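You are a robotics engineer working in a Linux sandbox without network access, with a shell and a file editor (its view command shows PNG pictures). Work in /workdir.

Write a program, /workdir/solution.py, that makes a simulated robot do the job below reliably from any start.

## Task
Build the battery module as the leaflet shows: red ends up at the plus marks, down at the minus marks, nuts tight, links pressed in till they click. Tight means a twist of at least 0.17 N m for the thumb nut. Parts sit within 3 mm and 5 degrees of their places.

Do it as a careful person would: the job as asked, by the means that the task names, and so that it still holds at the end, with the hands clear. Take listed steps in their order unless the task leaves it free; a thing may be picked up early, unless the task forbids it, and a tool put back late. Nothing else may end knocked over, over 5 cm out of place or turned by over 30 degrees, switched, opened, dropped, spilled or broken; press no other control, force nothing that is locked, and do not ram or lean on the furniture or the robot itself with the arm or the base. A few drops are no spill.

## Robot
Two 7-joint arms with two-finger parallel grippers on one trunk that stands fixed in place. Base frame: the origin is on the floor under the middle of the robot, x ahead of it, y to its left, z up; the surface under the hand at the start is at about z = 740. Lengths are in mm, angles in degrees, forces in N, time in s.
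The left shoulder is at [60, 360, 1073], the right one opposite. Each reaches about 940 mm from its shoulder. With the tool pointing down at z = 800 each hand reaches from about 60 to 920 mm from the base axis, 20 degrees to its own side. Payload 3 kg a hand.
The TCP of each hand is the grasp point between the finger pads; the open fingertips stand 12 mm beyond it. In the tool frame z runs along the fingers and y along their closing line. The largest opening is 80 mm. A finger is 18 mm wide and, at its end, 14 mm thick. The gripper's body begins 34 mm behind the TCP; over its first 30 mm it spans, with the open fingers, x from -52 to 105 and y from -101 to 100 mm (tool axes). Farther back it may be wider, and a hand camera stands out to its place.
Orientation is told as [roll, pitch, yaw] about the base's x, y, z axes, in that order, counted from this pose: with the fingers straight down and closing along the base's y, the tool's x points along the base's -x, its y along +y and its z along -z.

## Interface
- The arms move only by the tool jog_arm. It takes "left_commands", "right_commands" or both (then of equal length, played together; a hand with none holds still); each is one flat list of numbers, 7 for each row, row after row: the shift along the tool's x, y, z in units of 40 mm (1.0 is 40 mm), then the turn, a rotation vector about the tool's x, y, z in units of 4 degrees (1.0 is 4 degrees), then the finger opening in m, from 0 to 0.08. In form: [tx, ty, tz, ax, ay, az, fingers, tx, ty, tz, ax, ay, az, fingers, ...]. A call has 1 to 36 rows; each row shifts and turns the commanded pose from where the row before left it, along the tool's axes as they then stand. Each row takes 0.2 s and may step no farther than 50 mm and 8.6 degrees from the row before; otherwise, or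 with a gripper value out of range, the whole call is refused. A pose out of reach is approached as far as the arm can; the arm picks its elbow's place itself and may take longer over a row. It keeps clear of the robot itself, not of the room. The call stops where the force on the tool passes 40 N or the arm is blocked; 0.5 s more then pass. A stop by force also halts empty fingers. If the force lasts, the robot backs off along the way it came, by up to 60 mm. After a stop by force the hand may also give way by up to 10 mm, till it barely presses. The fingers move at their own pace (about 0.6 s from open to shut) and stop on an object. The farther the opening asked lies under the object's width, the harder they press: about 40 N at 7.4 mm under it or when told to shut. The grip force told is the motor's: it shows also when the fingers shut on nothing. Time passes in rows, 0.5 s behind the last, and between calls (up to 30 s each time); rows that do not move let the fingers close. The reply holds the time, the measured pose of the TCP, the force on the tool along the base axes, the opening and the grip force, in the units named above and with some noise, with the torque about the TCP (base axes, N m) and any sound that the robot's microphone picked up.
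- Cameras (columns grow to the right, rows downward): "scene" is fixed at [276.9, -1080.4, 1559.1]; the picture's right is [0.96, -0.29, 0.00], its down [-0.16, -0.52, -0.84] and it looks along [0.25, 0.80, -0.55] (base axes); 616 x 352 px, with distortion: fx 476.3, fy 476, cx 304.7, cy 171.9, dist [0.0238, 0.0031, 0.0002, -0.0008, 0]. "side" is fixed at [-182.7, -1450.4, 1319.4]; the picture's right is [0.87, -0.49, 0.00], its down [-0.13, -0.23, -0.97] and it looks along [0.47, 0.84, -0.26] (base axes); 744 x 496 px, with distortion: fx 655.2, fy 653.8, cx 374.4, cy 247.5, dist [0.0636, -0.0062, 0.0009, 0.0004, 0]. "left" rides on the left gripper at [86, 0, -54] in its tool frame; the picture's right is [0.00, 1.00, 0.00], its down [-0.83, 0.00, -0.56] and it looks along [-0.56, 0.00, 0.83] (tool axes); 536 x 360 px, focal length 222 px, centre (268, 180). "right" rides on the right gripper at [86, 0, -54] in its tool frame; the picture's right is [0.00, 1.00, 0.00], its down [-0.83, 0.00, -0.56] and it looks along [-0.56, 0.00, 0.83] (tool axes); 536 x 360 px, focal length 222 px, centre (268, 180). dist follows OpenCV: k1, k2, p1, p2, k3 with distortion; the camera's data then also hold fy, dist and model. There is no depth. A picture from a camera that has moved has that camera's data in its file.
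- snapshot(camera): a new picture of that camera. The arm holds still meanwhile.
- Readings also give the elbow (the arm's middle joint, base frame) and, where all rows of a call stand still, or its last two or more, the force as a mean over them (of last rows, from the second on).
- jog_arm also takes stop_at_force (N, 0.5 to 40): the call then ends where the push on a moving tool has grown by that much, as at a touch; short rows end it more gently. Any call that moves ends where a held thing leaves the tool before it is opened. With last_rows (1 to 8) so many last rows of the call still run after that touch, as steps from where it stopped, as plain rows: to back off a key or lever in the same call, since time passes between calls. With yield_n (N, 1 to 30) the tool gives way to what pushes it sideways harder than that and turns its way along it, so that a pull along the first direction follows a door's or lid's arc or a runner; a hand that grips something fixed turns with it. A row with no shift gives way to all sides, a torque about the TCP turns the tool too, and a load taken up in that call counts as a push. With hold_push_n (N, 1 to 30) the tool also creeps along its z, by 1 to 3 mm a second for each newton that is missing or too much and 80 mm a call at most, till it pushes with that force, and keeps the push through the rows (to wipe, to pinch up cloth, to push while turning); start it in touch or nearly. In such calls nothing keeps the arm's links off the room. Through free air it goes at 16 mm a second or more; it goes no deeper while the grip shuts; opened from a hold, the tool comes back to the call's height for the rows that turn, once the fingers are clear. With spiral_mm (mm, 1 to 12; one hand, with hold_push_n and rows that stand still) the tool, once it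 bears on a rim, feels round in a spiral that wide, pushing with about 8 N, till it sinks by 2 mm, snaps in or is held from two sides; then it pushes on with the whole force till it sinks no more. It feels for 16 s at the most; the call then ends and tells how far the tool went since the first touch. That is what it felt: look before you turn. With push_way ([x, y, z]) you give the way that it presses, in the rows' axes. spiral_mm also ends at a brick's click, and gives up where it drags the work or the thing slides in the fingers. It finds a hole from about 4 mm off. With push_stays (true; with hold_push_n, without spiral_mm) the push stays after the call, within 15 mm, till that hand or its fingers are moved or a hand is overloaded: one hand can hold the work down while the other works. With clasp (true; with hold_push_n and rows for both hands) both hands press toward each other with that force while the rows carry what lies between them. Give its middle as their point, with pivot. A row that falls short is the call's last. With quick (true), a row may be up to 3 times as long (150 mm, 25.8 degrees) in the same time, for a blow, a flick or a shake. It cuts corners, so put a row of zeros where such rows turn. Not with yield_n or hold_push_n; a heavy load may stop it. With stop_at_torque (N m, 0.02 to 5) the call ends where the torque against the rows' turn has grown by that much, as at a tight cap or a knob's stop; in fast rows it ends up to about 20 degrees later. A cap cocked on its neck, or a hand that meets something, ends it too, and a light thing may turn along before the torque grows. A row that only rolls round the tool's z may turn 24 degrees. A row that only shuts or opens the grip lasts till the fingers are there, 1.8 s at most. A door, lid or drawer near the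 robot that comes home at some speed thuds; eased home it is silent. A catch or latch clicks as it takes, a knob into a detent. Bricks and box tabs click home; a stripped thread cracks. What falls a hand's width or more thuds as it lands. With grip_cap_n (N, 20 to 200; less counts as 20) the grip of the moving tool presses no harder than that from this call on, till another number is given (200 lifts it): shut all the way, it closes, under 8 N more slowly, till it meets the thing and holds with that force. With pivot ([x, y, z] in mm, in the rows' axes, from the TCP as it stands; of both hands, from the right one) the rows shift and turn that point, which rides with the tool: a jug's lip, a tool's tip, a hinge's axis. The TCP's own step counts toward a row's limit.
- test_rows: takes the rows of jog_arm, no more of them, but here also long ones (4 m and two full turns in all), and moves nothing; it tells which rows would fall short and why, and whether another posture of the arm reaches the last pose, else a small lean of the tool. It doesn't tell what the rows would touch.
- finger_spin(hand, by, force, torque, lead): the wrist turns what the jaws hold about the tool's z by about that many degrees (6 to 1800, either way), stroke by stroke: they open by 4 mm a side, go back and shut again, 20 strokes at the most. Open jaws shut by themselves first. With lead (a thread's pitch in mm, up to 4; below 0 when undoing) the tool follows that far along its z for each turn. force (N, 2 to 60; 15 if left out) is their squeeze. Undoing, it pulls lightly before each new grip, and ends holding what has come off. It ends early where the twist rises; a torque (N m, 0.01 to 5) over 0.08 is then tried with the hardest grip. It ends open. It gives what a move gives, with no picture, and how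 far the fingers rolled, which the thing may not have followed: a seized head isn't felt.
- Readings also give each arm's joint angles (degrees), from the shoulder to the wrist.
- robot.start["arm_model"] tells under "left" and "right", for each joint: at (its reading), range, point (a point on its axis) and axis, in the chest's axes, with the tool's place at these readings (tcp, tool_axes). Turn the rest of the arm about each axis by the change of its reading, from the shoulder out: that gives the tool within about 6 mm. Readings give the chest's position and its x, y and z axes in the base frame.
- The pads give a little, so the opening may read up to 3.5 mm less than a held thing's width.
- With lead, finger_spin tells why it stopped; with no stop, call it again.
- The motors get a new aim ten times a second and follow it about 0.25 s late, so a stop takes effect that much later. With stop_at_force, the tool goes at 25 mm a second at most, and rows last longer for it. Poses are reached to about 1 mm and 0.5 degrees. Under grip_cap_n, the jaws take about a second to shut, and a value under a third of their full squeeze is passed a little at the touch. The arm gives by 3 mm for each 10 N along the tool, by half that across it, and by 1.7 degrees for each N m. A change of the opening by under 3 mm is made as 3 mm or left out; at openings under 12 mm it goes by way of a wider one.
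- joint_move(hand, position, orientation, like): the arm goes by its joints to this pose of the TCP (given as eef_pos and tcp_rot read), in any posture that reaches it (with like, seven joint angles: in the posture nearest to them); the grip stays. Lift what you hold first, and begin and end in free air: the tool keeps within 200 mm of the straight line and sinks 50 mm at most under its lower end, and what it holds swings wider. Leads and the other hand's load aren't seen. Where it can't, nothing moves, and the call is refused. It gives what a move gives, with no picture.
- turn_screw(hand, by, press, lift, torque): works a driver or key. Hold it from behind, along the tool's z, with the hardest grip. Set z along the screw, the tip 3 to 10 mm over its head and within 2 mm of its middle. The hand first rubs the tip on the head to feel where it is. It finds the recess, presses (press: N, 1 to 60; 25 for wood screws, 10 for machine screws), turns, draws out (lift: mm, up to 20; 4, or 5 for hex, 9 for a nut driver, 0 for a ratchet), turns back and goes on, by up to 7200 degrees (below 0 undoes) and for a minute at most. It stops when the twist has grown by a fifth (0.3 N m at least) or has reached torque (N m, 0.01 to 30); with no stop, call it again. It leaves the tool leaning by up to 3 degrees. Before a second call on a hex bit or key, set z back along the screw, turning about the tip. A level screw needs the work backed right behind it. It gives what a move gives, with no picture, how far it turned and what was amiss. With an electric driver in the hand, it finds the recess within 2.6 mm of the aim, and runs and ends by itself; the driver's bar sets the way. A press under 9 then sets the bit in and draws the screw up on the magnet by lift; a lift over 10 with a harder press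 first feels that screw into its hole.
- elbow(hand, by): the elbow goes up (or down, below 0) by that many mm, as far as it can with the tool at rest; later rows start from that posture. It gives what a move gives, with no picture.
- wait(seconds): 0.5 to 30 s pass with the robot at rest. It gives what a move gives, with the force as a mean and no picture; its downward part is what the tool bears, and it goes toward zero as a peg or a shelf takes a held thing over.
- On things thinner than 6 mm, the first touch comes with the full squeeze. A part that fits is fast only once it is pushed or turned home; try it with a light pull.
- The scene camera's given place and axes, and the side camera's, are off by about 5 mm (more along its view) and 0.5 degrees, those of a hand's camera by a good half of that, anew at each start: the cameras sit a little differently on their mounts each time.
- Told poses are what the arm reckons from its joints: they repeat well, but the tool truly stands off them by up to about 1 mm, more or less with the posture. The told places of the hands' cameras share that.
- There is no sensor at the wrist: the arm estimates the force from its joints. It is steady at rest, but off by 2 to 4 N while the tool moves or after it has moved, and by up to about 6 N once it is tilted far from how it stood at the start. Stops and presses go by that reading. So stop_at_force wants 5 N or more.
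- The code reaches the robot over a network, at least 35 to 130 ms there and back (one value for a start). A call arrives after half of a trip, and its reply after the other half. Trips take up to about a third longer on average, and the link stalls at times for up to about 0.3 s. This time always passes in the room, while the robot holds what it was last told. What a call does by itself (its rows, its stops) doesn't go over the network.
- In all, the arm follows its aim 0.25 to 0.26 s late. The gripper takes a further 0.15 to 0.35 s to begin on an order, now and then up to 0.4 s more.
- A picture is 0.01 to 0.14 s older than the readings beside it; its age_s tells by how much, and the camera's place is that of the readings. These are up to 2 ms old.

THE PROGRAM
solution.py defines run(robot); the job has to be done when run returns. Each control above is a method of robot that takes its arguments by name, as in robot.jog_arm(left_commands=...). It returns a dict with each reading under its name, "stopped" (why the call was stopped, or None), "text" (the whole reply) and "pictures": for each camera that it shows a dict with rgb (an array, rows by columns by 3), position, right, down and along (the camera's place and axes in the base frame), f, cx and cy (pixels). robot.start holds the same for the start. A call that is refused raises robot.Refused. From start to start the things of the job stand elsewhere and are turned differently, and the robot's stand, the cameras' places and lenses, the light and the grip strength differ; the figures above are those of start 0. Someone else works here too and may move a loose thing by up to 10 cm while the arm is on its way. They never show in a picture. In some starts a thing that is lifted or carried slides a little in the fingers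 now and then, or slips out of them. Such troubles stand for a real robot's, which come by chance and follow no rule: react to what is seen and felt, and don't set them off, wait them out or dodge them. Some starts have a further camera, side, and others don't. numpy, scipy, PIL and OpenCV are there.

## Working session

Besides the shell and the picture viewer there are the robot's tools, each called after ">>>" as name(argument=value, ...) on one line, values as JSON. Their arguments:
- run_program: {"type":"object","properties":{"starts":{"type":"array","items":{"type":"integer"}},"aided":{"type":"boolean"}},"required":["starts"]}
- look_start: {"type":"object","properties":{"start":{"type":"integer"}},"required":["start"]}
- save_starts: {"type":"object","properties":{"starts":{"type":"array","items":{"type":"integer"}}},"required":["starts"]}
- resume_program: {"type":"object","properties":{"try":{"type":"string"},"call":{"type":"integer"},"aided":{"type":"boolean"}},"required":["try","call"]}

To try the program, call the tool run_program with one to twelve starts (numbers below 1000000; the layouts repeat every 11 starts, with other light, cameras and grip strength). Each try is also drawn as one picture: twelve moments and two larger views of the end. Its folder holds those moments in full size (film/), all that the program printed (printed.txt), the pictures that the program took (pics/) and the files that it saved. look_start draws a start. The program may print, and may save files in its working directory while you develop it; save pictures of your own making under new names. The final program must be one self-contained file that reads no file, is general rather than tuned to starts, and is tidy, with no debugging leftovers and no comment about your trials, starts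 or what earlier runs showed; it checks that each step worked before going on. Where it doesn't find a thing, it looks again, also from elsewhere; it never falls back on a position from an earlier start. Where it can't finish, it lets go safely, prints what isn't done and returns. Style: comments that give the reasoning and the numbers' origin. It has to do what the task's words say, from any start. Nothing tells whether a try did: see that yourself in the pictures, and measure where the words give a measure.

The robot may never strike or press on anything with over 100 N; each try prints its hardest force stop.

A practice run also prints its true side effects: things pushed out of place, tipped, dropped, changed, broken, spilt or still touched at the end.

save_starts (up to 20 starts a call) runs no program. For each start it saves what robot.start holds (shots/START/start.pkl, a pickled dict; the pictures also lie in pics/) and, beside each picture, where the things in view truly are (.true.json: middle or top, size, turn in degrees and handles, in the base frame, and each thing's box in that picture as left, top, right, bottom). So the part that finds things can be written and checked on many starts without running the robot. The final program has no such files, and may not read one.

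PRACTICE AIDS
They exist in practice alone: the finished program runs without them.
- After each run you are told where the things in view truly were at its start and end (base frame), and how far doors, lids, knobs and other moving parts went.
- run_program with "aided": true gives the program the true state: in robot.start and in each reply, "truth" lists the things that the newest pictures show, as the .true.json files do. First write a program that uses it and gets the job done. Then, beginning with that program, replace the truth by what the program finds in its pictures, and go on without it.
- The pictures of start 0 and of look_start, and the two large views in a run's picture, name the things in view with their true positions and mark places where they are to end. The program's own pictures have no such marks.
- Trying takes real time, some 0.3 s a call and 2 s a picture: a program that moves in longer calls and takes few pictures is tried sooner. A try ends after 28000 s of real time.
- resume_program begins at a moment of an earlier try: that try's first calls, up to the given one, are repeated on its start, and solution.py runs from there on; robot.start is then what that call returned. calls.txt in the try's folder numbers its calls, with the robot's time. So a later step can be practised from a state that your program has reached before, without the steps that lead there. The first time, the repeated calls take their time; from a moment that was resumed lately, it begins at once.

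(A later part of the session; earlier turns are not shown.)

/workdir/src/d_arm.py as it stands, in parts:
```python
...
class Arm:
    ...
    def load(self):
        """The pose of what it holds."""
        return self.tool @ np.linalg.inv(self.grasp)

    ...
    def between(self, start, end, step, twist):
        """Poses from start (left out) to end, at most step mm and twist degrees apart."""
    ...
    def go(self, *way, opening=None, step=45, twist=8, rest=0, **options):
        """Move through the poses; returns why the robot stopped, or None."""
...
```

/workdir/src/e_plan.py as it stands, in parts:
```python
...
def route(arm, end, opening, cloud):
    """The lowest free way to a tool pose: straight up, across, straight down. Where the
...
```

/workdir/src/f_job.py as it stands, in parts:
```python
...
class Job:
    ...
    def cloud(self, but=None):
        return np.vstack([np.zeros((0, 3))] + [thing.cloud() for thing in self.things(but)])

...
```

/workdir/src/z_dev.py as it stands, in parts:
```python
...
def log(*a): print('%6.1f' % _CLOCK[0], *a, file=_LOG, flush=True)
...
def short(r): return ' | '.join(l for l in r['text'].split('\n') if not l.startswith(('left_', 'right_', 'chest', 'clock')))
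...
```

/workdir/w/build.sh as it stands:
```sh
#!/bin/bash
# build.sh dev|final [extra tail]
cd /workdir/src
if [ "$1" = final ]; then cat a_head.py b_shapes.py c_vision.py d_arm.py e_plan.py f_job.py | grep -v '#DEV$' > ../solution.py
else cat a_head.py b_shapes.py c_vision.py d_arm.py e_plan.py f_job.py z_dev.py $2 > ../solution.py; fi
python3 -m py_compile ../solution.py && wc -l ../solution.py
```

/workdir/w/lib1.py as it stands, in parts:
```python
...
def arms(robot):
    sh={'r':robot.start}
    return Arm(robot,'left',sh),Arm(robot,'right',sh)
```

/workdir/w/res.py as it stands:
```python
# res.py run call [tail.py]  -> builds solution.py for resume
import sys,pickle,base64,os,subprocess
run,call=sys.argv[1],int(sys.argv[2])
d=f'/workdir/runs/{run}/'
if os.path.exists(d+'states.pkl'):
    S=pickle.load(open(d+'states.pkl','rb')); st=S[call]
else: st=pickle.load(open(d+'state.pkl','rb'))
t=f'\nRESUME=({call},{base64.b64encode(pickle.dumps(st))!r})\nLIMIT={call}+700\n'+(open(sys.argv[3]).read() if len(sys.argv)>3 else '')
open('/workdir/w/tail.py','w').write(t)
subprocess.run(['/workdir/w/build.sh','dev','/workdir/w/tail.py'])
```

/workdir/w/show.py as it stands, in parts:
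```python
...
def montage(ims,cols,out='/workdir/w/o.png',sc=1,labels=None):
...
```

```bash
cd /workdir && cat w/dry.py; cat w/m.py; cat w/map.py
```

```text
import sys,time,pickle
sys.path.insert(0,'/workdir/w'); from rec import truth
exec(''.join(open('/workdir/src/'+f).read() for f in ('a_head.py','b_shapes.py','c_vision.py','d_arm.py','e_plan.py','f_job.py')))
np.set_printoptions(precision=1,suppress=True,linewidth=170)
log=print if len(sys.argv)<3 else lambda *a:0
class R:
    Refused=ValueError
    start={k:v for h,s in(('left',1),('right',-1)) for k,v in {h+'_eef_pos':[400,430*s,1050],h+'_tcp_rot':[0,0,0],h+'_gripper_width':80,h+'_joint angles':[0]*7,'text':''}.items()}
    def test_rows(s,**k): return {'text':'every row is in reach'}
SH={s.name:s for s in (CELL,FRAME,NUT,LINK,RACK,LEAFLET,holder_shape())}
def load(s):
    job=Job(R())
    T=[Thing(SH[n],p) for n,p in pickle.load(open(f'/workdir/w/things{s}.pkl','rb'))]
    job.holder=T[0]; job.scenery=[t for t in T if t.shape in(LEAFLET,RACK)]; job.loose=[t for t in T if t.shape in PARTS]
    for t in job.loose:
        if t.shape is NUT: t.pose=pose([*t.place[:2],748.3])
        if t.shape is LINK:
            x=min([x for x in truth(s) if 'link' in x['name']],key=lambda x:np.linalg.norm(x['centre']-t.place))
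            if abs(x['tilt']-angle(t.pose[:3,2],EZ))>20: t.pose=pose([*x['centre'][:2],747.6],turn(x['yaw']*EZ)@turn(93*EX))
    job.park=lambda but=None:0
    job.list_goals(np.array([0,1,0,1,0,1],bool))
    return job
def dry(job,verbose=True):
    for goal in list(job.goals):
        job.goals=job.goals[job.goals.index(goal):]
        for _ in range(7):
            t=time.time()
            try: part,move=job.choose(goal); seat=move.seats
            except Trouble as e: print('   !!',goal.name,e); break
            t1=time.time()-t
            a=move.arm; place=move.target@move.grasp
            for o in job.arms:
                if o is not a: o.aim=o.home
            try:
                w1=route(a,raised(move.pick,45),move.opening,job.cloud()); a.aim=move.pick; a.part,a.grasp=part,move.grasp
                w2=route(a,raised(place,40),move.width,job.cloud(part))
            except Trouble as e: print('   !! route'); w1=w2=[place]
            a.aim=raised(place,45); a.part=None
            f=lambda T:'%s l%.0f%s y%.0f'%(T[:3,3].round(),angle(T[:3,2],-EZ),'v' if T[2,0]<-0.01 else '^' if T[2,0]>0.01 else '',a.wrist_angles(T)[1])
            if verbose: print(f'{goal.name[-10:]:10s}',a.side[0],f(move.pick),'o%.0f'%(move.opening-move.width),'->','SEAT' if seat else ('tab' if move.width else 'DRAG')+' '+part.shape.name,f(place),'z%.0f/%d'%(max(p[2,3] for p in w2),len(w2)),'%.1f+%.1fs'%(t1,time.time()-t-t1))
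            part.pose=move.target
            if seat: job.loose.remove(part); job.built.append(part); break
if __name__=='__main__':
  for s in map(int,sys.argv[1:]):
    print('== start',s); dry(load(s))
import sys,glob; sys.path.insert(0,'/workdir/w')
from show import *
# m.py run cols crop(x0,y0,x1,y1 or -) scale n1 n2 ...
run,cols,crop,sc=sys.argv[1:5]; ims=[];lab=[]
for n in sys.argv[5:]:
    r=run
    if ':' in n: r,n=n.split(':')
    f=glob.glob(f'/workdir/runs/{r}/v{int(n):03d}_*.jpg')[0]; im=cv2.imread(f)
    if im.shape[1]<600: im=cv2.resize(im,None,fx=2,fy=2)
    if crop!='-': x0,y0,x1,y1=map(int,crop.split(',')); im=im[y0:y1,x0:x1]
    ims.append(im); lab.append(f.split('/')[-1][:-4])
montage(ims,int(cols),sc=float(sc),labels=lab)
import sys; A=sys.argv[1:]; sys.argv=sys.argv[:1]
exec(open('/workdir/w/dry.py').read().split("if __name__")[0])
def topmap(things,name=''):
    im=np.full((700,1000,3),255,np.uint8)
    P=lambda p:np.c_[500-p[:,1],1050-p[:,0]].astype(np.int32)
    for v in range(-500,501,100): cv2.line(im,(500-v,0),(500-v,700),(230,230,230)); cv2.putText(im,str(v),(500-v,695),0,.4,(0,0,0))
    for v in range(400,1001,100): cv2.line(im,(0,1050-v),(1000,1050-v),(230,230,230)); cv2.putText(im,str(v),(0,1050-v),0,.4,(0,0,0))
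    C={'cell':(150,150,0),'link':(0,120,255),'thumb nut':(0,0,0)}
    for t in things:
        for p in t.shape.solids: cv2.polylines(im,[cv2.convexHull(P(carry(t.pose,p.corners)))],True,C.get(t.shape.name,(120,120,120)),1,cv2.LINE_AA)
    cv2.putText(im,name,(40,30),0,1,(0,0,255),2)
    return im
ims=[topmap(load(int(s)).things(),s) for s in A]
while len(ims)%2: ims.append(ims[0]*0)
cv2.imwrite('/workdir/w/o.png',cv2.resize(np.vstack([np.hstack(ims[i:i+2]) for i in range(0,len(ims),2)]),None,fx=.75,fy=.75,interpolation=cv2.INTER_AREA))
```

```bash
cd /workdir && sed -n 225,300p runs/018_start17/log.txt | cut -c1-330; grep -l "hardest press" runs/*/log.txt
```

```text
 260.6     TEXT joint_move stops so far: 1, the hardest at 40 N
 260.6   move left cell pick [699.2 177.  809. ] lean 15 yaw 30 open 37 -> SEAT [ 669.4 -164.9  818. ] lean 15 yaw -90
 263.5     go l [698.1 177.2 853. ] [  0. -15.  30.] miss [-1.1  0.1 -1.   0.3  0.1 -0.1] w 36.5 F [0. 0. 2.] j [-52, 41, 82]   
 263.5   close#27 cell q 0.83 [698.6 176.7 780. ] tilt 180.0 yaw -150.4 moved [-0.5 -0.4 -0. ]
 264.9     go l [699.3 177.  853.8] [  0. -15.  30.] miss [ 0.7  0.3 -0.2  0.2  0.1 -0. ] w 36.5 F [0. 0. 1.] j [-52, 41, 82]   
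 266.5     go l [698.6 176.8 828.5] [  0. -15.  30.] miss [-0.   0.1 -0.5  0.2  0.1 -0. ] w 36.5 F [-2.  0.  2.] j [-55, 40, 84] {'stop_at_force': 10}  
 267.9     go l [698.1 176.7 808.8] [ -0. -15.  30.] miss [-0.5 -0.  -0.2 -0.1 -0.2 -0.1] w 36.5 F [-1.  1.  1.] j [-57, 38, 86] {'stop_at_force': 10}  
 269.3     go l [698.4 176.9 808.9] [ -0. -15.  30.] miss [ 0.   0.2  0.  -0.1 -0.1 -0. ] w 20.6 F [-1.  1.  1.] j [-57, 38, 86]   
 274.9     go l [ 670.6 -164.4  850.1] [  0. -15. -90.] miss [ 1.2  0.3  1.2 -0.1 -0.1  0.4] w 20.6 F [-1. -0. -1.] j [-50, 59, -35]   
 274.9   load#28 cell share 0.88 shift(tool) [-1.76 -0.13  0.67] turn [ 0.13 -1.25 -0.03]
 276.1     go l [ 670.  -163.4  845.3] [  0. -14. -90.] miss [ 0.5  0.1  0.2 -0.2 -0.2 -0. ] w 20.6 F [0. 2. 0.] j [-51, 59, -35] {'stop_at_force': 10}  
 277.2     go l [ 670.3 -163.2  841.1] [ -0. -14. -90.] miss [ 0.8  0.3 -0.   0.1  0.3 -0.1] w 20.6 F [0. 0. 2.] j [-50, 60, -35] {'stop_at_force': 10}  
 278.2     go l [ 669.6 -163.9  838.6] [ -0. -14. -90.] miss [ 0.1 -0.4  0.5  0.1  0.3 -0.1] w 20.6 F [0. 1. 1.] j [-50, 60, -35] {'stop_at_force': 10}  
 280.5     go l [ 669.6 -164.2  817.9] [  0. -14. -90.] miss [ 0.1 -0.5  3.  -0.3 -0.3 -0. ] w 20.6 F [-1. -2.  4.] j [-51, 58, -35] {'stop_at_force': 8}  
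 280.5   fit_in cell 6 left -0.2 [ 0.1  -0.71] 
 280.5 MARK call 154
 282.5     go l [ 669.7 -164.2  817.9] [  0. -14. -90.] miss [ 0.1  0.   0.   0.   0.1 -0. ] w 29.6 F [-1. -0.  1.] j [-51, 58, -35]   
 283.5     MISS left joints allow a turn about the tool's z of: [170.0, -160.0] | stops so far: 1, the hardest at 40 N [9.5, 75.7, 56.1, 59.0, -50.3, 58.4, -35.2]
 283.5     go l [ 669.5 -163.9  835. ] [  0. -14. -90.] miss [-0.1  0.3 -2.9  0.   0.1 -0. ] w 29.6 F [-1.  1.  1.] j [-50, 58, -35]   
 285.1     MISS left joints allow a turn about the tool's z of: [170.0, -160.0] | stops so far: 1, the hardest at 40 N [9.4, 75.7, 56.1, 59.0, -50.2, 58.4, -35.2]
 285.1     go l [ 669.7 -163.8  835.2] [  0. -14. -90.] miss [ 0.1  0.4 -2.7  0.   0.1 -0. ] w 29.6 F [-1.  1.  1.] j [-50, 58, -35]   
 286.1     go l [ 670.1 -163.4  860.8] [  0. -14. -90.] miss [0.4 0.4 0.6 0.1 0.1 0.2] w 29.6 F [2. 0. 1.] j [-49, 60, -35]   
 286.1   check#29 cell q 0.77 [ 669.4 -164.9  788.2] tilt 179.5 yaw 90.0 moved [-0.1  0.  -0.8]
 286.1 MARK call 159
 291.9     go l [ 415.2  394.4 1039. ] [-1. -0. -5.] miss [ 15.2 -35.6 -11.   -0.6  -0.5  -5.4] w 29.6 F [-0.  0.  0.] j [-38, 69, 21]  stopped in row 16 (left hand): the arm was blocked; the commanded pose 
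 295.9     TEXT joint_move hardest press of base, trunk or arm so far: 120 N | stops so far: 2, the hardest at 40 N
 295.9   move right top frame pick [ 770.1 -431.8  754. ] lean 0 yaw 94 open 52 -> SEAT [ 669.4 -159.9  829.8] lean 0 yaw 90
 299.1     go r [ 769.6 -431.1  798.2] [ 0.  0. 94.] miss [-0.5  0.6 -1.8 -0.   0.2  0.1] w 29.9 F [0. 2. 0.] j [-20, 48, -89]   
 300.1     go r [ 770.  -431.5  798.6] [ 0.  0. 94.] miss [-0.1  0.2 -0.4 -0.   0.2 -0. ] w 51.9 F [-0.  1.  1.] j [-20, 48, -89]   
 300.1   close#30 top frame q 0.21 [ 771.2 -293.3  747.3] tilt 0.6 yaw 106.2 moved [ 4.8 78.6 -0.1]
 300.1      cand top frame 0.34 (array([ 928.2, -282.3,  747.6]), 180) True
 300.1      cand top frame 0.32 (array([ 943.9, -262.6,  747.1]), 180) True
 300.1      cand top frame 0.31 (array([ 947.8, -263. ,  746.4]), 180) True
 300.1      cand top frame 0.35 (array([ 927.7, -281.7,  747.2]), 180) True
 300.1      cand top frame 0.31 (array([ 929.9, -283.5,  747.1]), 180) True
 300.1      cand top frame 0.32 (array([ 942. , -261.9,  747.4]), 180) True
 300.1      cand top frame 0.33 (array([ 939. , -259.3,  747.6]), 179) True
 300.1      cand top frame 0.32 (array([ 943.1, -262.2,  747.2]), 180) True
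 300.1      cand top frame 0.33 (array([ 941.8, -259.8,  747.6]), 179) True
 300.1      cand top frame 0.32 (array([ 946.9, -264.5,  747.3]), 180) True
 300.1      cand top frame 0.33 (array([ 941.6, -259.3,  747. ]), 180) True
 300.1      cand top frame 0.33 (array([ 930.3, -284.2,  747.3]), 180) True
 300.1      cand top frame 0.31 (array([ 930.5, -284. ,  747.3]), 179) True
 300.1      cand top frame 0.32 (array([ 930.4, -283. ,  746.9]), 180) True
 300.1      cand top frame 0.32 (array([ 943.2, -263.2,  747.6]), 180) True
 300.1      cand top frame 0.32 (array([ 946.2, -264.9,  747.3]), 180) True
 300.1      cand top frame 0.31 (array([ 946.5, -263.5,  747.3]), 180) False
 300.1      cand top frame 0.29 (array([ 911.9, -286.8,  747.2]), 179) False
 300.1      cand top frame 0.33 (array([ 943.3, -260.8,  747. ]), 180) False
 300.1      cand top frame 0.3 (array([ 911.3, -292.5,  747.1]), 180) False
 300.1      cand top frame 0.33 (array([ 941. , -259.7,  747.5]), 180) False
 300.1      cand top frame 0.31 (array([ 914.7, -287.9,  747.3]), 180) False
 300.1      cand top frame 0.33 (array([ 941.1, -259.4,  747.5]), 180) False
 300.1      cand top frame 0.33 (array([ 929.7, -283.8,  747.1]), 180) False
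 300.1      cand top frame 0.33 (array([ 930.3, -284.1,  747.3]), 180) True
 300.1      cand top frame 0.33 (array([ 942.9, -263.6,  747.9]), 180) True
 300.1      cand top frame 0.32 (array([ 945.6, -264.9,  747.8]), 180) True
 300.1      cand top frame 0.32 (array([ 931.2, -285.5,  760.7]), 158) True
 300.1      cand top frame 0.32 (array([ 944.5, -263.2,  747.6]), 180) True
 300.1      cand top frame 0.33 (array([ 944.7, -263.8,  747.6]), 180) True
 300.1      cand top frame 0.34 (array([ 931.2, -282.3,  747.4]), 180) True
 300.1      cand top frame 0.31 (array([ 947.6, -264.8,  747.8]), 180) False
 300.1      cand top frame 0.32 (array([ 945.8, -263.8,  747.5]), 180) False
 300.1      cand top frame 0.32 (array([ 945.1, -263.2,  747.6]), 180) False
 300.1      cand top frame 0.28 (array([ 911.8, -287.9,  747. ]), 180) False
 300.1      cand top frame 0.32 (array([ 946.1, -263.1,  747. ]), 180) False
 300.1      cand top frame 0.31 (array([ 930.6, -282.2,  746.7]), 180) False
 300.1      cand top frame 0.33 (array([ 941.5, -259.9,  747.8]), 179) False
 300.1 TROUBLE the top frame is not where it was
 318.2     go r [ 399.1 -430.1 1048.2] [-0. -0. -0.] miss [-0.9 -0.1 -1.8 -0.1 -0.4 -0.2] w 51.9 F [ 0.  1. -0.] j [11, 60, -20]   
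 319.0     TEXT joint_move hardest press of base, trunk or arm so far: 120 N | stops so far: 2, the hardest at 40 N
 320.7     go l [540.6 330.  999.5] [ 0. 10.  0.] miss [ 0.6 -0.  -0.5  0.1  0.1  0.3] w 79.8 F [-0.  0. -1.] j [2, 62, 3]   
 323.4     go l [760.2 331.2 980.9] [ 0. 10.  0.] miss [ 0.2  1.2  0.9  0.1 -0.1  0.3] w 79.8 F [-1. -0.  0.] j [-23, 81, 14]   
 325.6     go l [659.8  90.5 980.5] [ 0. 10.  0.] miss [-0.2  0.5  0.5  0.   0.   0. ] w 79.8 F [-0.  0.  0.] j [-21, 74, 36]   
 329.1     go l [ 401.4  430.  1050. ] [0. 0. 0.] miss [ 1.4 -0.   0.   0.1  0.1  0.1] w 79.8 F [ 0.  1. -0.] j [16, 62, -25]   
 330.7     TEXT joint_move hardest press of base, trunk or arm so far: 120 N | stops so far: 2, the hardest at 40 N
runs/017_start3/log.txt
runs/018_start17/log.txt
```

```bash
cd /workdir && ls runs/018_start17 | grep -v "^d0\|^v0"; cat runs/018_start17/printed.txt; sed -n 70,94p runs/018_start17/log.txt | cut -c1-200; cat w/kin.py
```

```text
calls.txt
film
film.png
log.txt
pics
printed.txt
solution.py
states.pkl
top frame: the top frame is not where it was
The battery module is built.
  67.8      cand cell 0.78 (array([589.1,  92.9, 779.9]), 180) True
  67.8      cand cell 0.76 (array([699.2,  93.1, 780.1]), 180) True
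  67.8      cand cell 0.76 (array([699.2, 177. , 780. ]), 180) True
  67.8      cand link 0.83 (array([ 608.2, -255.4,  747.7]), 93) True
  67.8      cand link 0.85 (array([ 666.5, -320.3,  747.6]), 93) True
  67.8      cand link 0.86 (array([ 467.8, -193.9,  747.4]), 93) True
  67.8      cand thumb nut 0.87 (array([ 588.2, -376. ,  748.3]), 1) True
  67.8      cand thumb nut 0.84 (array([ 446.2, -261.2,  748.2]), 0) True
  67.8   found holder [669.4 -99.9 740. ] tilt 0.0 yaw 90.0
  67.8   found leaflet [ 807.  -155.7  739.9] tilt 89.8 yaw -3.5
  67.8   found rack [589.3 135.5 740.1] tilt 0.2 yaw 89.9
  67.8   found rack [698.7 135.  739.8] tilt 0.1 yaw 90.0
  67.8   found top frame [ 755.2 -192.3  747.4] tilt 0.3 yaw 93.5
  67.8   found cell [799.8  96.9 775.1] tilt 0.3 yaw 91.8
  67.8   found cell [ 494.9 -120.9  774.9] tilt 0.2 yaw 37.6
  67.8   found cell [552.1  41.2 774.9] tilt 0.3 yaw -76.6
  67.8   found cell [589.1  92.9 779.9] tilt 179.8 yaw 122.7
  67.8   found cell [699.2  93.1 780.1] tilt 179.7 yaw -114.9
  67.8   found cell [699.2 177.  780. ] tilt 179.9 yaw -150.2
  67.8   found link [ 608.2 -255.4  747.7] tilt 93.0 yaw -62.0
  67.8   found link [ 666.5 -320.3  747.6] tilt 93.1 yaw 166.5
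  67.8   found link [ 467.8 -193.9  747.4] tilt 93.3 yaw 159.5
  67.8   found thumb nut [ 588.2 -376.   748.3] tilt 0.7 yaw 46.6
  67.8   found thumb nut [ 446.2 -261.2  748.2] tilt 0.4 yaw -25.7
  67.8 MARK call 33
import re,glob,pickle,sys
exec(''.join(open('/workdir/src/'+f).read() for f in ('a_head.py',)))
np.set_printoptions(precision=0,suppress=True,linewidth=170)
M=pickle.load(open('/workdir/shots/0/start.pkl','rb'))['arm_model']
def fk(side,q):
    m=M[side]; P=np.array(m['point']); A=np.array(m['axis']); out=[]
    for last,pts in ((4,[P[4]]),(7,[np.array(m['tcp']),*(np.array(m['tcp'])+np.array(m['tool_axes']))])):
        pts=np.array(pts)
        for k in range(last-1,-1,-1): pts=(pts-P[k])@turn(A[k]/size(A[k])*(q[k]-m['at'][k])).T+P[k]
        out.append(pts+[0,0,1073])
    return out[0][0],pose(out[1][0],(out[1][1:]-out[1][0]).T)
def unit(v): return v/size(v)[...,None]
def est(side,T,swivel=0):
    sg=1 if side=='left' else -1; sh=np.array([60,360*sg,1073.]); ax=T[:3,2]; behind=T[:3,3]-207*ax
    w0=behind+88*unit(np.cross(ax,np.cross(sh-behind,ax)))
    inward=sh-w0; far=size(inward); level=unit(inward*[1,1,0])
    rise=np.arcsin(inward[2]/far)+np.arccos(min((far**2+393**2-327**2)/(2*393*far),1))+np.radians(12)
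    f=np.cos(rise)*level+np.sin(rise)*EZ
    f=turn(unit(inward)*swivel*sg)@f
    w1=behind+88*unit(np.cross(ax,np.cross(f,ax)))
    bend=np.degrees(np.arctan2(-ax[2],-ax@level)-rise)
    j7=lambda w:(lambda l:(np.degrees(np.arctan2(l[1],l[0]))+45*sg+180)%360-180)((w-T[:3,3])@T[:3,:3])
    return w0,w1,bend,j7(w0),j7(w1)
if __name__=='__main__':
  seen=set()
  for f in sorted(glob.glob('/workdir/runs/017*/log.txt')):
    for l in open(f):
        m=re.search(r'MISS (left|right).*(\[[-\d., ]+\])\s*$',l)
        if m:
            q=np.array(eval(m[2])); 
            if len(q)!=7: continue
            key=(m[1],tuple((q/12).round()))
            if key in seen: continue
            seen.add(key); w,T=fk(m[1],q); w0,w1,bend,a,b=est(m[1],T); sg=1 if m[1]=='left' else -1
            print(m[1][0],T[:3,3],'lean %2.0f'%angle(T[:3,2],-EZ),q,'werr %3.0f %3.0f'%(size(w-w0),size(w-w1)),'dz %3.0f %3.0f'%((w0-w)[2],(w1-w)[2]),'bend %3.0f'%bend,'j7 %4.0f est %4.0f %4.0f'%((q[6]+45)*sg,a,b))
```

```bash
cd /workdir && grep -n -m1 -B14 -A3 "hardest press" runs/017_start3/log.txt | cut -c1-330; grep -n "blocked" runs/01[5-8]*/log.txt | cut -c1-260; sed -n 155,165p runs/018_start17/calls.txt | cut -c1-300; python3 -c "
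import pickle,numpy as np
np.set_printoptions(precision=2,suppress=True)
M=pickle.load(open('/workdir/shots/0/start.pkl','rb'))['arm_model']
for s in M:
    print(s)
    for k,v in M[s].items(): print(k,v)
"
```

```text
390- 822.0     go l [619.9  -0.1 809. ] [  0. -21. -90.] miss [-0.1 -0.1  0.2 -0.1 -0.1 -0.2] w 29.2 F [ 0. -0. -2.]   
391- 822.0   close#42 link q 0.78 [617.8   2.  751.5] tilt 0.0 yaw 90.3 moved [-2.2  2.  -0. ]
392- 822.0   move left link pick [617.8   2.  763.7] lean 21 yaw -90 open 29.2 -> SEAT [771.2  52.  848.4] lean 21 yaw -90
393- 823.9     go l [617.6   2.  809.3] [  0. -21. -90.] miss [-0.2  0.   0.6 -0.1 -0.2  0. ] w 29.2 F [ 1. -1. -1.]   
394- 825.5     go l [617.3   2.1 783.6] [  0. -21. -90.] miss [-0.5  0.1 -0.1 -0.1 -0.1 -0. ] w 29.2 F [2. 0. 0.] {'stop_at_force': 10}  
395- 826.9     go l [618.3   1.7 763.7] [  0. -21. -90.] miss [ 0.5 -0.3 -0.  -0.1 -0.1 -0. ] w 29.2 F [ 2. -0. -1.] {'stop_at_force': 10}  
396- 828.2     go l [618.2   1.8 763.6] [  0. -21. -90.] miss [ 0.2 -0.  -0.1 -0.  -0.  -0. ] w 14.8 F [ 2.  0. -1.]   
397- 831.4     go l [770.8  52.4 867.3] [  0. -21. -90.] miss [-0.4  0.5 -1.   0.2  0.   0.2] w 14.8 F [0. 0. 0.]   
398- 831.4   load#43 link share 0.51 shift(tool) [ 1.93  0.25 -3.67] turn [-0.02  2.87  0.19]
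399- 832.7     go l [770.9  49.5 862. ] [ -0. -24. -90.] miss [-0.1  0.3  0.3  0.4  0.1 -0.1] w 14.8 F [ 0.  2. -1.]   
400- 833.7     go l [771.1  49.7 857.4] [  0. -24. -90.] miss [ 0.1  0.5 -0.3 -0.3 -0.2 -0. ] w 14.8 F [1. 2. 0.]   
401- 834.7     go l [771.5  49.1 854.1] [ -0. -24. -90.] miss [ 0.5 -0.1 -0.6 -0.1  0.4 -0.1] w 14.8 F [0. 1. 0.]   
402- 836.0     go l [771.3  49.3 853.1] [ -0. -24. -90.] miss [ 0.1  0.1 10.   0.   0.2 -0. ] w 14.8 F [-0.  1.  1.] {'stop_at_force': 8} stopped in row 3 (left hand): the force on the tool changed by as much 
403- 836.0   fit_in link 1-2 left 7.4 [0.32 0.1 ] 
404: 842.1     TEXT jog_arm left joints allow a turn about the tool's z of: [150.0, -220.0] | the left tool went since the first touch: [-1.9, 0.9, -3.5] | hardest press of base, trunk or arm so far: 43 N | stops so far: 1 | stopped in row 4 (left hand): it sank and bears again, or is held from two sides; the commanded pose is n
405- 842.1     go l [769.3  49.9 849.8] [  1. -24. -90.] miss [-2.   0.6 -3.3 -0.1 -1.3 -0.1] w 14.8 F [-0.  0.  2.] {'hold_push_n': 10, 'push_way': [0.40673664307580026, 0.007972086865496497, 0.913510672630834], 'spiral_mm': 4} stopped in row 4 (left hand): it sank and bears again, or is held from 
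406- 842.1   spiral link 1-2 left 4.1 [-1.68  0.7 ] left joints allow a turn about the tool's z of: [150.0, -220.0] | the left tool went since the first touch: [-1.9, 0.9, -3.5] | hardest press of base, trunk or arm so far: 43 N | stops so far: 1 | sto
407- 842.1 TROUBLE the way in is not found
runs/017_start10/log.txt:508: 911.7     go l [611.3  39.5 776.9] [   0.   57. -180.] miss [ 0.2 -0.5  5.7 -0.   0.1  0.1] w 39.2 F [ 1.  1. -3.]  stopped in row 1 (left hand): the arm was blocked; the commanded pose  
runs/017_start10/log.txt:509: 911.7 TROUBLE the left arm did not get through: stopped in row 1 (left hand): the arm was blocked; the commanded pose is now the measured one
runs/017_start10/log.txt:513: 915.5     go l [610.7  38.9 777.2] [  -0.   57. -180.] miss [-0.4 -1.1  6.   0.1  0.1  0.2] w 39.2 F [ 2.  0. -2.]  stopped in row 1 (left hand): the arm was blocked; the commanded pose  
runs/017_start10/log.txt:514: 915.5 TROUBLE the left arm did not get through: stopped in row 1 (left hand): the arm was blocked; the commanded pose is now the measured one
runs/017_start10/log.txt:518: 920.1     go l [611.8  38.9 790.9] [   1.   57. -179.] miss [ 0.7 -1.1 19.7 -0.5 -0.1  0.2] w 39.2 F [ 1.  1. -3.]  stopped in row 1 (left hand): the arm was blocked (forearm on somethin 
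runs/017_start10/log.txt:519: 920.1 TROUBLE the left arm did not get through: stopped in row 1 (left hand): the arm was blocked (forearm on something outside); the commanded pose is now the measured one
runs/017_start10/log.txt:523: 924.0     go l [611.7  39.6 779. ] [   0.   57. -180.] miss [ 0.6 -0.4  7.8 -0.2 -0.1  0.2] w 39.2 F [ 1.  2. -3.]  stopped in row 1 (left hand): the arm was blocked (forearm on somethin 
runs/017_start10/log.txt:524: 924.0 TROUBLE the left arm did not get through: stopped in row 1 (left hand): the arm was blocked (forearm on something outside); the commanded pose is now the measured one
runs/017_start10/log.txt:528: 927.8     go l [611.1  38.7 779.3] [   0.   57. -180.] miss [ 0.  -1.3  8.1 -0.2 -0.1  0.2] w 39.2 F [ 1.  2. -3.]  stopped in row 1 (left hand): the arm was blocked (forearm on somethin 
runs/017_start10/log.txt:529: 927.8 TROUBLE the left arm did not get through: stopped in row 1 (left hand): the arm was blocked (forearm on something outside); the commanded pose is now the measured one
runs/017_start10/log.txt:533: 931.8     go l [611.7  38.6 779.5] [   0.   57. -179.] miss [ 0.6 -1.4  8.3 -0.3 -0.1  0.2] w 39.2 F [ 1.  2. -2.]  stopped in row 1 (left hand): the arm was blocked (forearm on somethin 
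runs/017_start10/log.txt:534: 931.8 TROUBLE the left arm did not get through: stopped in row 1 (left hand): the arm was blocked (forearm on something outside); the commanded pose is now the measured one
runs/017_start10/log.txt:538: 936.4     go l [612.   39.8 791.3] [   0.   57. -180.] miss [ 0.9 -0.2 20.1 -0.1 -0.   0.1] w 39.2 F [ 1.  1. -2.]  stopped in row 1 (left hand): the arm was blocked (forearm on somethin 
runs/017_start10/log.txt:542: 940.2     go l [611.5  38.4 780.1] [   0.   57. -180.] miss [ 0.4 -1.6  8.9 -0.2 -0.1  0.1] w 39.2 F [ 1.  1. -2.]  stopped in row 1 (left hand): the arm was blocked (forearm on somethin 
runs/017_start3/log.txt:385: 814.1     go l [610.5  -0.6 767.6] [ -0.  57. 180.] miss [ 0.7 -0.6  5.1  0.1  0.2 -0.2] w 41.1 F [-2.  2.  1.] {'stop_at_force': 6} stopped in row 5 (left hand): the arm was blocked (forearm on somethin 
runs/017_start8/log.txt:464: 912.4     go r [611.2 -80.5 788.5] [ -0.  57. 180.] miss [ 0.1 -0.5 17.2  0.2  0.1 -0.2] w 39.2 F [-3.  1. -3.]  stopped in row 1 (right hand): the arm was blocked (forearm on somethi 
runs/017_start8/log.txt:465: 912.4 TROUBLE the right arm did not get through: stopped in row 1 (right hand): the arm was blocked (forearm on something outside); the commanded pose is now the measured one
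runs/017_start8/log.txt:469: 916.3     go r [610.8 -78.2 778.7] [   0.   57. -179.] miss [-0.3  1.8  7.4 -0.2 -0.3  0.3] w 39.2 F [-2. -0. -2.]  stopped in row 1 (right hand): the arm was blocked (forearm on somethi 
runs/017_start8/log.txt:470: 916.3 TROUBLE the right arm did not get through: stopped in row 1 (right hand): the arm was blocked (forearm on something outside); the commanded pose is now the measured one
runs/017_start8/log.txt:474: 920.1     go r [611.  -79.  777.5] [ -0.  57. 180.] miss [-0.1  1.   6.2  0.2 -0.  -0. ] w 39.2 F [-1.  0. -3.]  stopped in row 1 (right hand): the arm was blocked (forearm on somethi 
runs/017_start8/log.txt:475: 920.1 TROUBLE the right arm did not get through: stopped in row 1 (right hand): the arm was blocked (forearm on something outside); the commanded pose is now the measured one
runs/017_start8/log.txt:484: 927.7     go r [611.5 -79.4 776.9] [ -0.  57. 180.] miss [ 0.4  0.6  5.6  0.1 -0.  -0.1] w 39.2 F [ 0.  1. -3.]  stopped in row 1 (right hand): the arm was blocked (forearm on somethi 
runs/017_start8/log.txt:485: 927.7 TROUBLE the right arm did not get through: stopped in row 1 (right hand): the arm was blocked (forearm on something outside); the commanded pose is now the measured one
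runs/017_start8/log.txt:489: 932.2     go r [609.8 -79.6 788.3] [ -0.  57. 180.] miss [-1.3  0.4 17.   0.1 -0.  -0.1] w 39.2 F [-0.  1. -4.]  stopped in row 1 (right hand): the arm was blocked (forearm on somethi 
runs/017_start8/log.txt:490: 932.2 TROUBLE the right arm did not get through: stopped in row 1 (right hand): the arm was blocked (forearm on something outside); the commanded pose is now the measured one
runs/017_start8/log.txt:494: 936.0     go r [611.7 -39.4 776.3] [ -0.  57. 180.] miss [ 0.6  0.6  5.   0.1 -0.  -0.1] w 39.2 F [-0.  0. -3.]  stopped in row 1 (right hand): the arm was blocked (forearm on somethi 
runs/017_start8/log.txt:498: 939.8     go r [612.7   0.4 775.9] [ -0.  57. 180.] miss [ 1.6  0.4  4.6  0.2 -0.  -0. ] w 39.2 F [-1.  1. -3.]  stopped in row 1 (right hand): the arm was blocked; the commanded pose 
runs/018_start17/log.txt:249: 291.9     go l [ 415.2  394.4 1039. ] [-1. -0. -5.] miss [ 15.2 -35.6 -11.   -0.6  -0.5  -5.4] w 29.6 F [-0.  0.  0.] j [-38, 69, 21]  stopped in row 16 (left hand): the arm was blocked; the commanded pose 
155 282.5 s jog_arm
156 283.5 s jog_arm
157 285.1 s jog_arm
158 286.1 s jog_arm
159 286.2 s snapshot
160 291.9 s jog_arm
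161 295.9 s joint_move
162 295.9 s test_rows
163 299.1 s jog_arm
164 300.1 s jog_arm
165 300.1 s snapshot
left
at [10.74, -17.78, 7.88, 138.74, 2.82, 58.91, 16.81]
range [[-164.0, 164.0], [-99.0, 99.0], [-164.0, 164.0], [6.0, 174.0], [-164.0, 164.0], [-33.0, 179.0], [-209.0, 119.0]]
point [[60.0, 360.0, 0.0], [60.0, 360.0, 0.0], [-34.8, 378.0, 300.9], [39.5, 352.4, 325.9], [393.9, 241.2, 198.2], [393.9, 241.2, 198.2], [478.2, 215.7, 91.2]]
axis [[0.0, 0.0, -1.0], [0.1863, 0.9825, 0.0], [0.3, -0.0569, -0.9522], [0.3128, 0.9489, 0.0419], [-0.8199, 0.2475, 0.5163], [0.2888, 0.9574, -0.0003], [0.0, 0.0003, 1.0]]
slides [False, False, False, False, False, False, False]
tcp [478.2, 215.7, -8.8]
tool_axes [[-1.0, -0.0004, 0.0], [-0.0004, 1.0, -0.0003], [0.0, -0.0003, -1.0]]
right
at [6.99, -15.87, 9.62, 136.79, 3.08, 58.91, 14.66]
range [[-164.0, 164.0], [-99.0, 99.0], [-164.0, 164.0], [6.0, 174.0], [-164.0, 164.0], [-33.0, 179.0], [-209.0, 119.0]]
point [[60.0, -360.0, 0.0], [60.0, -360.0, 0.0], [-25.8, -370.5, 304.0], [50.2, -347.3, 326.2], [408.4, -249.0, 198.4], [408.4, -249.0, 198.4], [493.5, -226.7, 91.4]]
axis [[0.0, 0.0, 1.0], [-0.1216, 0.9926, 0.0], [-0.2715, -0.0333, 0.9619], [-0.2795, 0.9591, -0.0457], [0.8284, 0.2168, -0.5164], [-0.253, 0.9675, 0.0003], [-0.0001, 0.0003, -1.0]]
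slides [False, False, False, False, False, False, False]
tcp [493.5, -226.7, -8.6]
tool_axes [[-1.0, 0.0001, 0.0001], [0.0001, 1.0, 0.0003], [-0.0001, 0.0003, -1.0]]
```

View /workdir/runs/018_start17/film.png

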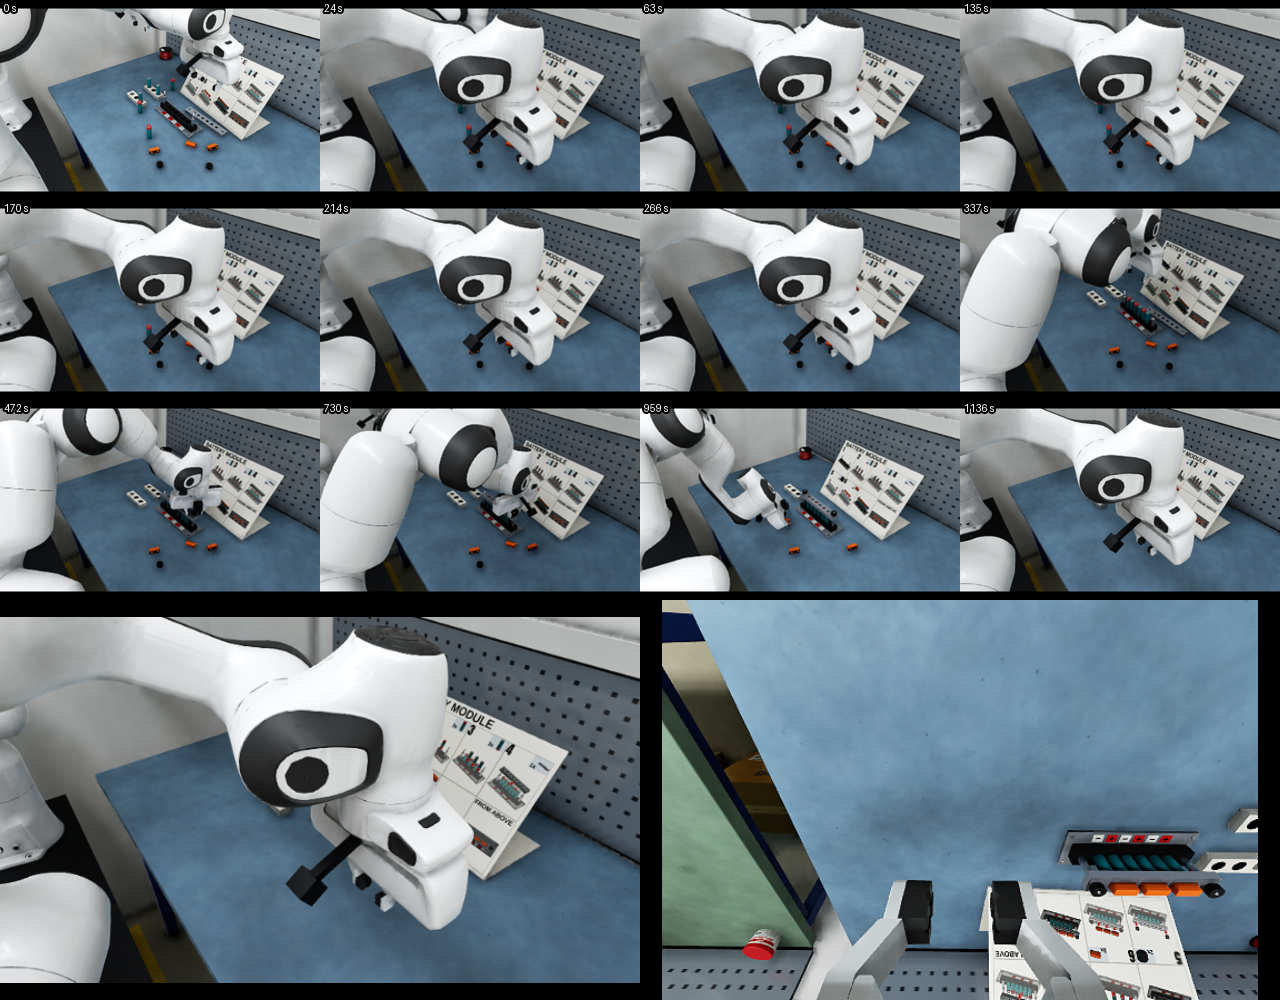

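```bash
cd /workdir && cat > w/t_blk.py <<'EOF'
def resumed(job):
    arm = job.arms[0]
    log('start', arm.joints, arm.reply['left_elbow'], arm.reply['right_elbow'], arm.reply['right_joint angles'])
    way = route(arm, arm.home, arm.width, job.cloud())
    poses = [p for a, b in zip([arm.aim] + way, way) for p in arm.between(a, b, 45, 8)]
    log([p[:3, 3].round() for p in way], len(poses))
    for k in range(0, len(poses), 2):
        s = arm.go(poses[min(k + 1, len(poses) - 1)])
        log(k, arm.joints, arm.reply['left_elbow'], short(arm.reply))
        if s or k >= len(poses) - 4:
            r = job.robot.snapshot(camera='scene')
        if s: break
EOF
python3 w/res.py 018_start17 159 w/t_blk.py
```

```text
1753 ../solution.py
```

>>> resume_program(try="018_start17", call=159, aided=true)

```text
start 17: the program ran to its end; ended at 296 s after 10 calls; force stops 1, the hardest at 40 N; side effects: none; picture: runs/019_start17/film.png
truly, at the start (base frame, mm): lithium cell middle [496.0, -121.0, 775.0], turned -82.0 degrees; lithium cell middle [801.0, 97.0, 775.0], turned 43.0 degrees; lithium cell middle [590.0, 93.0, 780.0], turned -90.0 degrees; lithium cell middle [700.0, 177.0, 780.0], turned -90.0 degrees; lithium cell middle [553.0, 42.0, 775.0], turned -167.0 degrees; lithium cell middle [700.0, 93.0, 780.0], turned -90.0 degrees; top frame middle [756.0, -192.0, 747.0], turned 94.0 degrees; thumb nut middle [447.0, -261.0, 748.0], turned 93.0 degrees; thumb nut middle [589.0, -376.0, 748.0], turned -87.0 degrees; cell link middle [469.0, -196.0, 748.0], turned 159.0 degrees; cell link middle [667.0, -321.0, 748.0], turned 166.0 degrees; cell link middle [610.0, -255.0, 748.0], turned -62.0 degrees; leaflet middle [904.0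, -160.0, 873.0], turned -93.0 degrees
truly, at the end (base frame, mm):
```

```bash
cd /workdir && cut -c1-300 runs/019_start17/log.txt
```

```text
   0.0 start [9.1, 73.4, 56.7, 59.5, -49.0, 60.3, -35.1] [360.8, 242.0, 1120.0] [-39.1, -281.0, 1374.0] [-28.3, -36.6, 16.0, 155.3, 11.0, 60.3, -21.0]
   0.0 [array([ 400.,  430., 1050.])] 16
 287.3     go l [635.8 -89.5 883.8] [ -2. -12. -78.] miss [-0.4 -0.1 -0.4  0.   0.2 -0.1] w 29.6 F [-1.  1.  1.] j [-49, 55, -19]   
 287.3 0 [-7.0, 61.5, 59.1, 85.8, -49.2, 54.8, -19.1] [363.9, 325.9, 1187.2] left joints allow a turn about the tool's z of: [190.0, -180.0] | stops so far: 1, the hardest at 40 N
 288.5     go l [602.6 -15.6 908.2] [ -4. -10. -67.] miss [ 0.2 -0.4  0.3  0.2 -0.2 -0. ] w 29.6 F [-0.  1.  0.] j [-46, 50, -8]   
 288.5 2 [-20.2, 49.9, 61.9, 104.0, -45.5, 50.5, -8.4] [335.0, 384.0, 1246.9] left joints allow a turn about the tool's z of: [210.0, -160.0] | stops so far: 1, the hardest at 40 N
 289.5     go l [569.   58.8 931.7] [ -5.  -7. -56.] miss [ 0.3 -0.2  0.1  0.2 -0.  -0.1] w 29.6 F [0. 0. 0.] j [-41, 48, -1]   
 289.5 4 [-35.7, 39.9, 69.1, 118.6, -41.0, 48.1, -0.9] [287.9, 428.9, 1297.0] left joints allow a turn about the tool's z of: [220.0, -140.0] | stops so far: 1, the hardest at 40 N
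 290.5     go l [534.7 132.4 955.3] [ -5.  -5. -45.] miss [-0.3 -0.8  0.1 -0.1 -0.  -0.2] w 29.6 F [ 0. -0.  0.] j [-35, 47, 3]   
 290.5 6 [-56.9, 31.6, 82.6, 130.9, -35.0, 47.0, 3.2] [224.0, 462.2, 1337.1] left joints allow a turn about the tool's z of: [230.0, -140.0] | stops so far: 1, the hardest at 40 N
 291.5     go l [501.2 206.5 979.5] [ -4.  -3. -34.] miss [-0.  -0.9  0.6  0.1 -0.2 -0.1] w 29.6 F [-1. -1.  1.] j [-34, 50, 9]   
 291.5 8 [-84.1, 30.9, 102.7, 140.3, -33.8, 50.2, 8.9] [154.9, 498.1, 1353.2] left joints allow a turn about the tool's z of: [240.0, -130.0] | stops so far: 1, the hardest at 40 N
 292.5     go l [ 467.1  281.7 1002.7] [ -3.  -2. -22.] miss [-0.4  0.1  0.1  0.1 -0.2  0.2] w 29.6 F [-0.  0.  0.] j [-38, 58, 16]   
 292.5 10 [-105.5, 39.2, 116.6, 146.9, -37.7, 58.0, 16.5] [85.0, 545.0, 1341.0] left joints allow a turn about the tool's z of: [250.0, -120.0] | stops so far: 1, the hardest at 40 N
 293.4     go l [ 433.5  355.8 1026.8] [ -2.  -0. -11.] miss [-0.2 -0.   0.5 -0.3  0.1  0.1] w 29.6 F [-0.  1. -0.] j [-39, 67, 21]   
 293.4 12 [-121.6, 48.1, 124.7, 150.8, -39.4, 66.9, 20.9] [10.9, 569.0, 1318.9] left joints allow a turn about the tool's z of: [250.0, -120.0] | stops so far: 1, the hardest at 40 N
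 295.7     go l [ 416.5  391.7 1038.8] [-0.  0. -6.] miss [ 16.5 -38.3 -11.2  -0.3   0.   -5.7] w 29.6 F [-1. -1.  1.] j [-38, 69, 20]  stopped in row 2 (left hand): the arm was blocked (forearm on somethin 
 295.7 14 [-131.1, 49.4, 129.7, 152.2, -38.2, 69.3, 20.5] [-27.1, 556.9, 1319.1] left joints allow a turn about the tool's z of: [250.0, -110.0] | the left forearm leant on something, up to 92 N | hardest press of base, trunk or arm so far: 84 N | stops so far: 2, the hardest at 40 N | stopped in ro
 295.7 MARK call 169
 295.7 wall 10 cpu 0
```

```bash
cd /workdir && ls shots | tr '\n' ' '; ls shots/*/pics/*side*.png | tr '\n' ' '; ls runs/019_start17/pics runs/019_start17/film; cat w/show.py
```

```text
0 1 10 11 12 13 14 15 16 17 18 19 2 3 4 5 6 7 8 9 shots/0/pics/000_side.png shots/1/pics/000_side.png shots/10/pics/000_side.png shots/11/pics/000_side.png shots/12/pics/000_side.png shots/13/pics/000_side.png shots/14/pics/000_side.png shots/15/pics/000_side.png shots/16/pics/000_side.png shots/17/pics/000_side.png shots/18/pics/000_side.png shots/19/pics/000_side.png shots/2/pics/000_side.png shots/3/pics/000_side.png shots/4/pics/000_side.png shots/5/pics/000_side.png shots/6/pics/000_side.png shots/7/pics/000_side.png shots/8/pics/000_side.png shots/9/pics/000_side.png runs/019_start17/film:
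00_0s.png
01_18s.png
02_41s.png
03_63s.png
04_113s.png
05_135s.png
06_150s.png
07_179s.png
08_214s.png
09_253s.png
10_282s.png
11_296s.png

runs/019_start17/pics:
187_left.json
187_left.png
195_scene.json
195_scene.png
197_scene.json
197_scene.png
import sys,cv2,numpy as np,os
def montage(ims,cols,out='/workdir/w/o.png',sc=1,labels=None):
    if os.path.exists(out): os.remove(out)
    ims=[cv2.resize(i,None,fx=sc,fy=sc,interpolation=cv2.INTER_CUBIC if sc>1 else cv2.INTER_AREA) if sc!=1 else i.copy() for i in ims]
    if labels:
        for i,l in zip(ims,labels): cv2.putText(i,str(l),(3,12),0,0.45,(0,255,255),1)
    H=max(i.shape[0] for i in ims);W=max(i.shape[1] for i in ims)
    o=np.zeros(((len(ims)+cols-1)//cols*H,cols*W,3),np.uint8)
    for k,i in enumerate(ims): o[k//cols*H:k//cols*H+i.shape[0],k%cols*W:k%cols*W+i.shape[1]]=i
    cv2.imwrite(out,o)
def bgr(rgb): return cv2.rotate(np.ascontiguousarray(rgb[:,:,::-1]).astype(np.uint8),cv2.ROTATE_180)
```

>>> look_start(start=17)

```text
clock: 0.0
left_eef_pos: [631.5, 117.2, 1129.3]
left_tcp_rot: [0.0, 0.0, 0.1]
left_ft_force: [0.0, 0.0, 0.0]
left_moment: [0.0, 0.0, 0.0]
left_gripper_width: 80.0
left_finger_force: 0.1
left_joint angles: [18.2, 11.1, 5.3, 95.6, -1.0, 73.4, 23.7]
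left_elbow: [191.9, 309.0, 1367.0]
right_eef_pos: [594.6, -293.4, 1079.5]
right_tcp_rot: [0.0, 0.0, 0.1]
right_ft_force: [0.0, 0.0, 0.0]
right_moment: [0.0, 0.0, 0.0]
right_gripper_width: 80.0
right_finger_force: 0.0
right_joint angles: [5.5, -1.9, 1.5, 119.5, 0.0, 62.4, 7.0]
right_elbow: [132.0, -351.0, 1392.1]
chest position: [0.1, 0.1, 1072.9]
chest axes: [[1.0, 0.0004, 0.0], [-0.0004, 1.0, 0.0], [0.0, 0.0, 1.0]]
pictures: runs/020_start17/pics/000_scene.png, runs/020_start17/pics/000_right.png, runs/020_start17/pics/000_left.png, runs/020_start17/pics/000_side.png
```

```bash
cd /workdir && python3 -c "
import sys; sys.path.insert(0,'w')
from show import *
montage([cv2.imread(f'shots/{s}/pics/000_side.png') for s in (17,0,1,2,3,4)],2,labels=[17,0,1,2,3,4])
"
```

```text
(no output)
```

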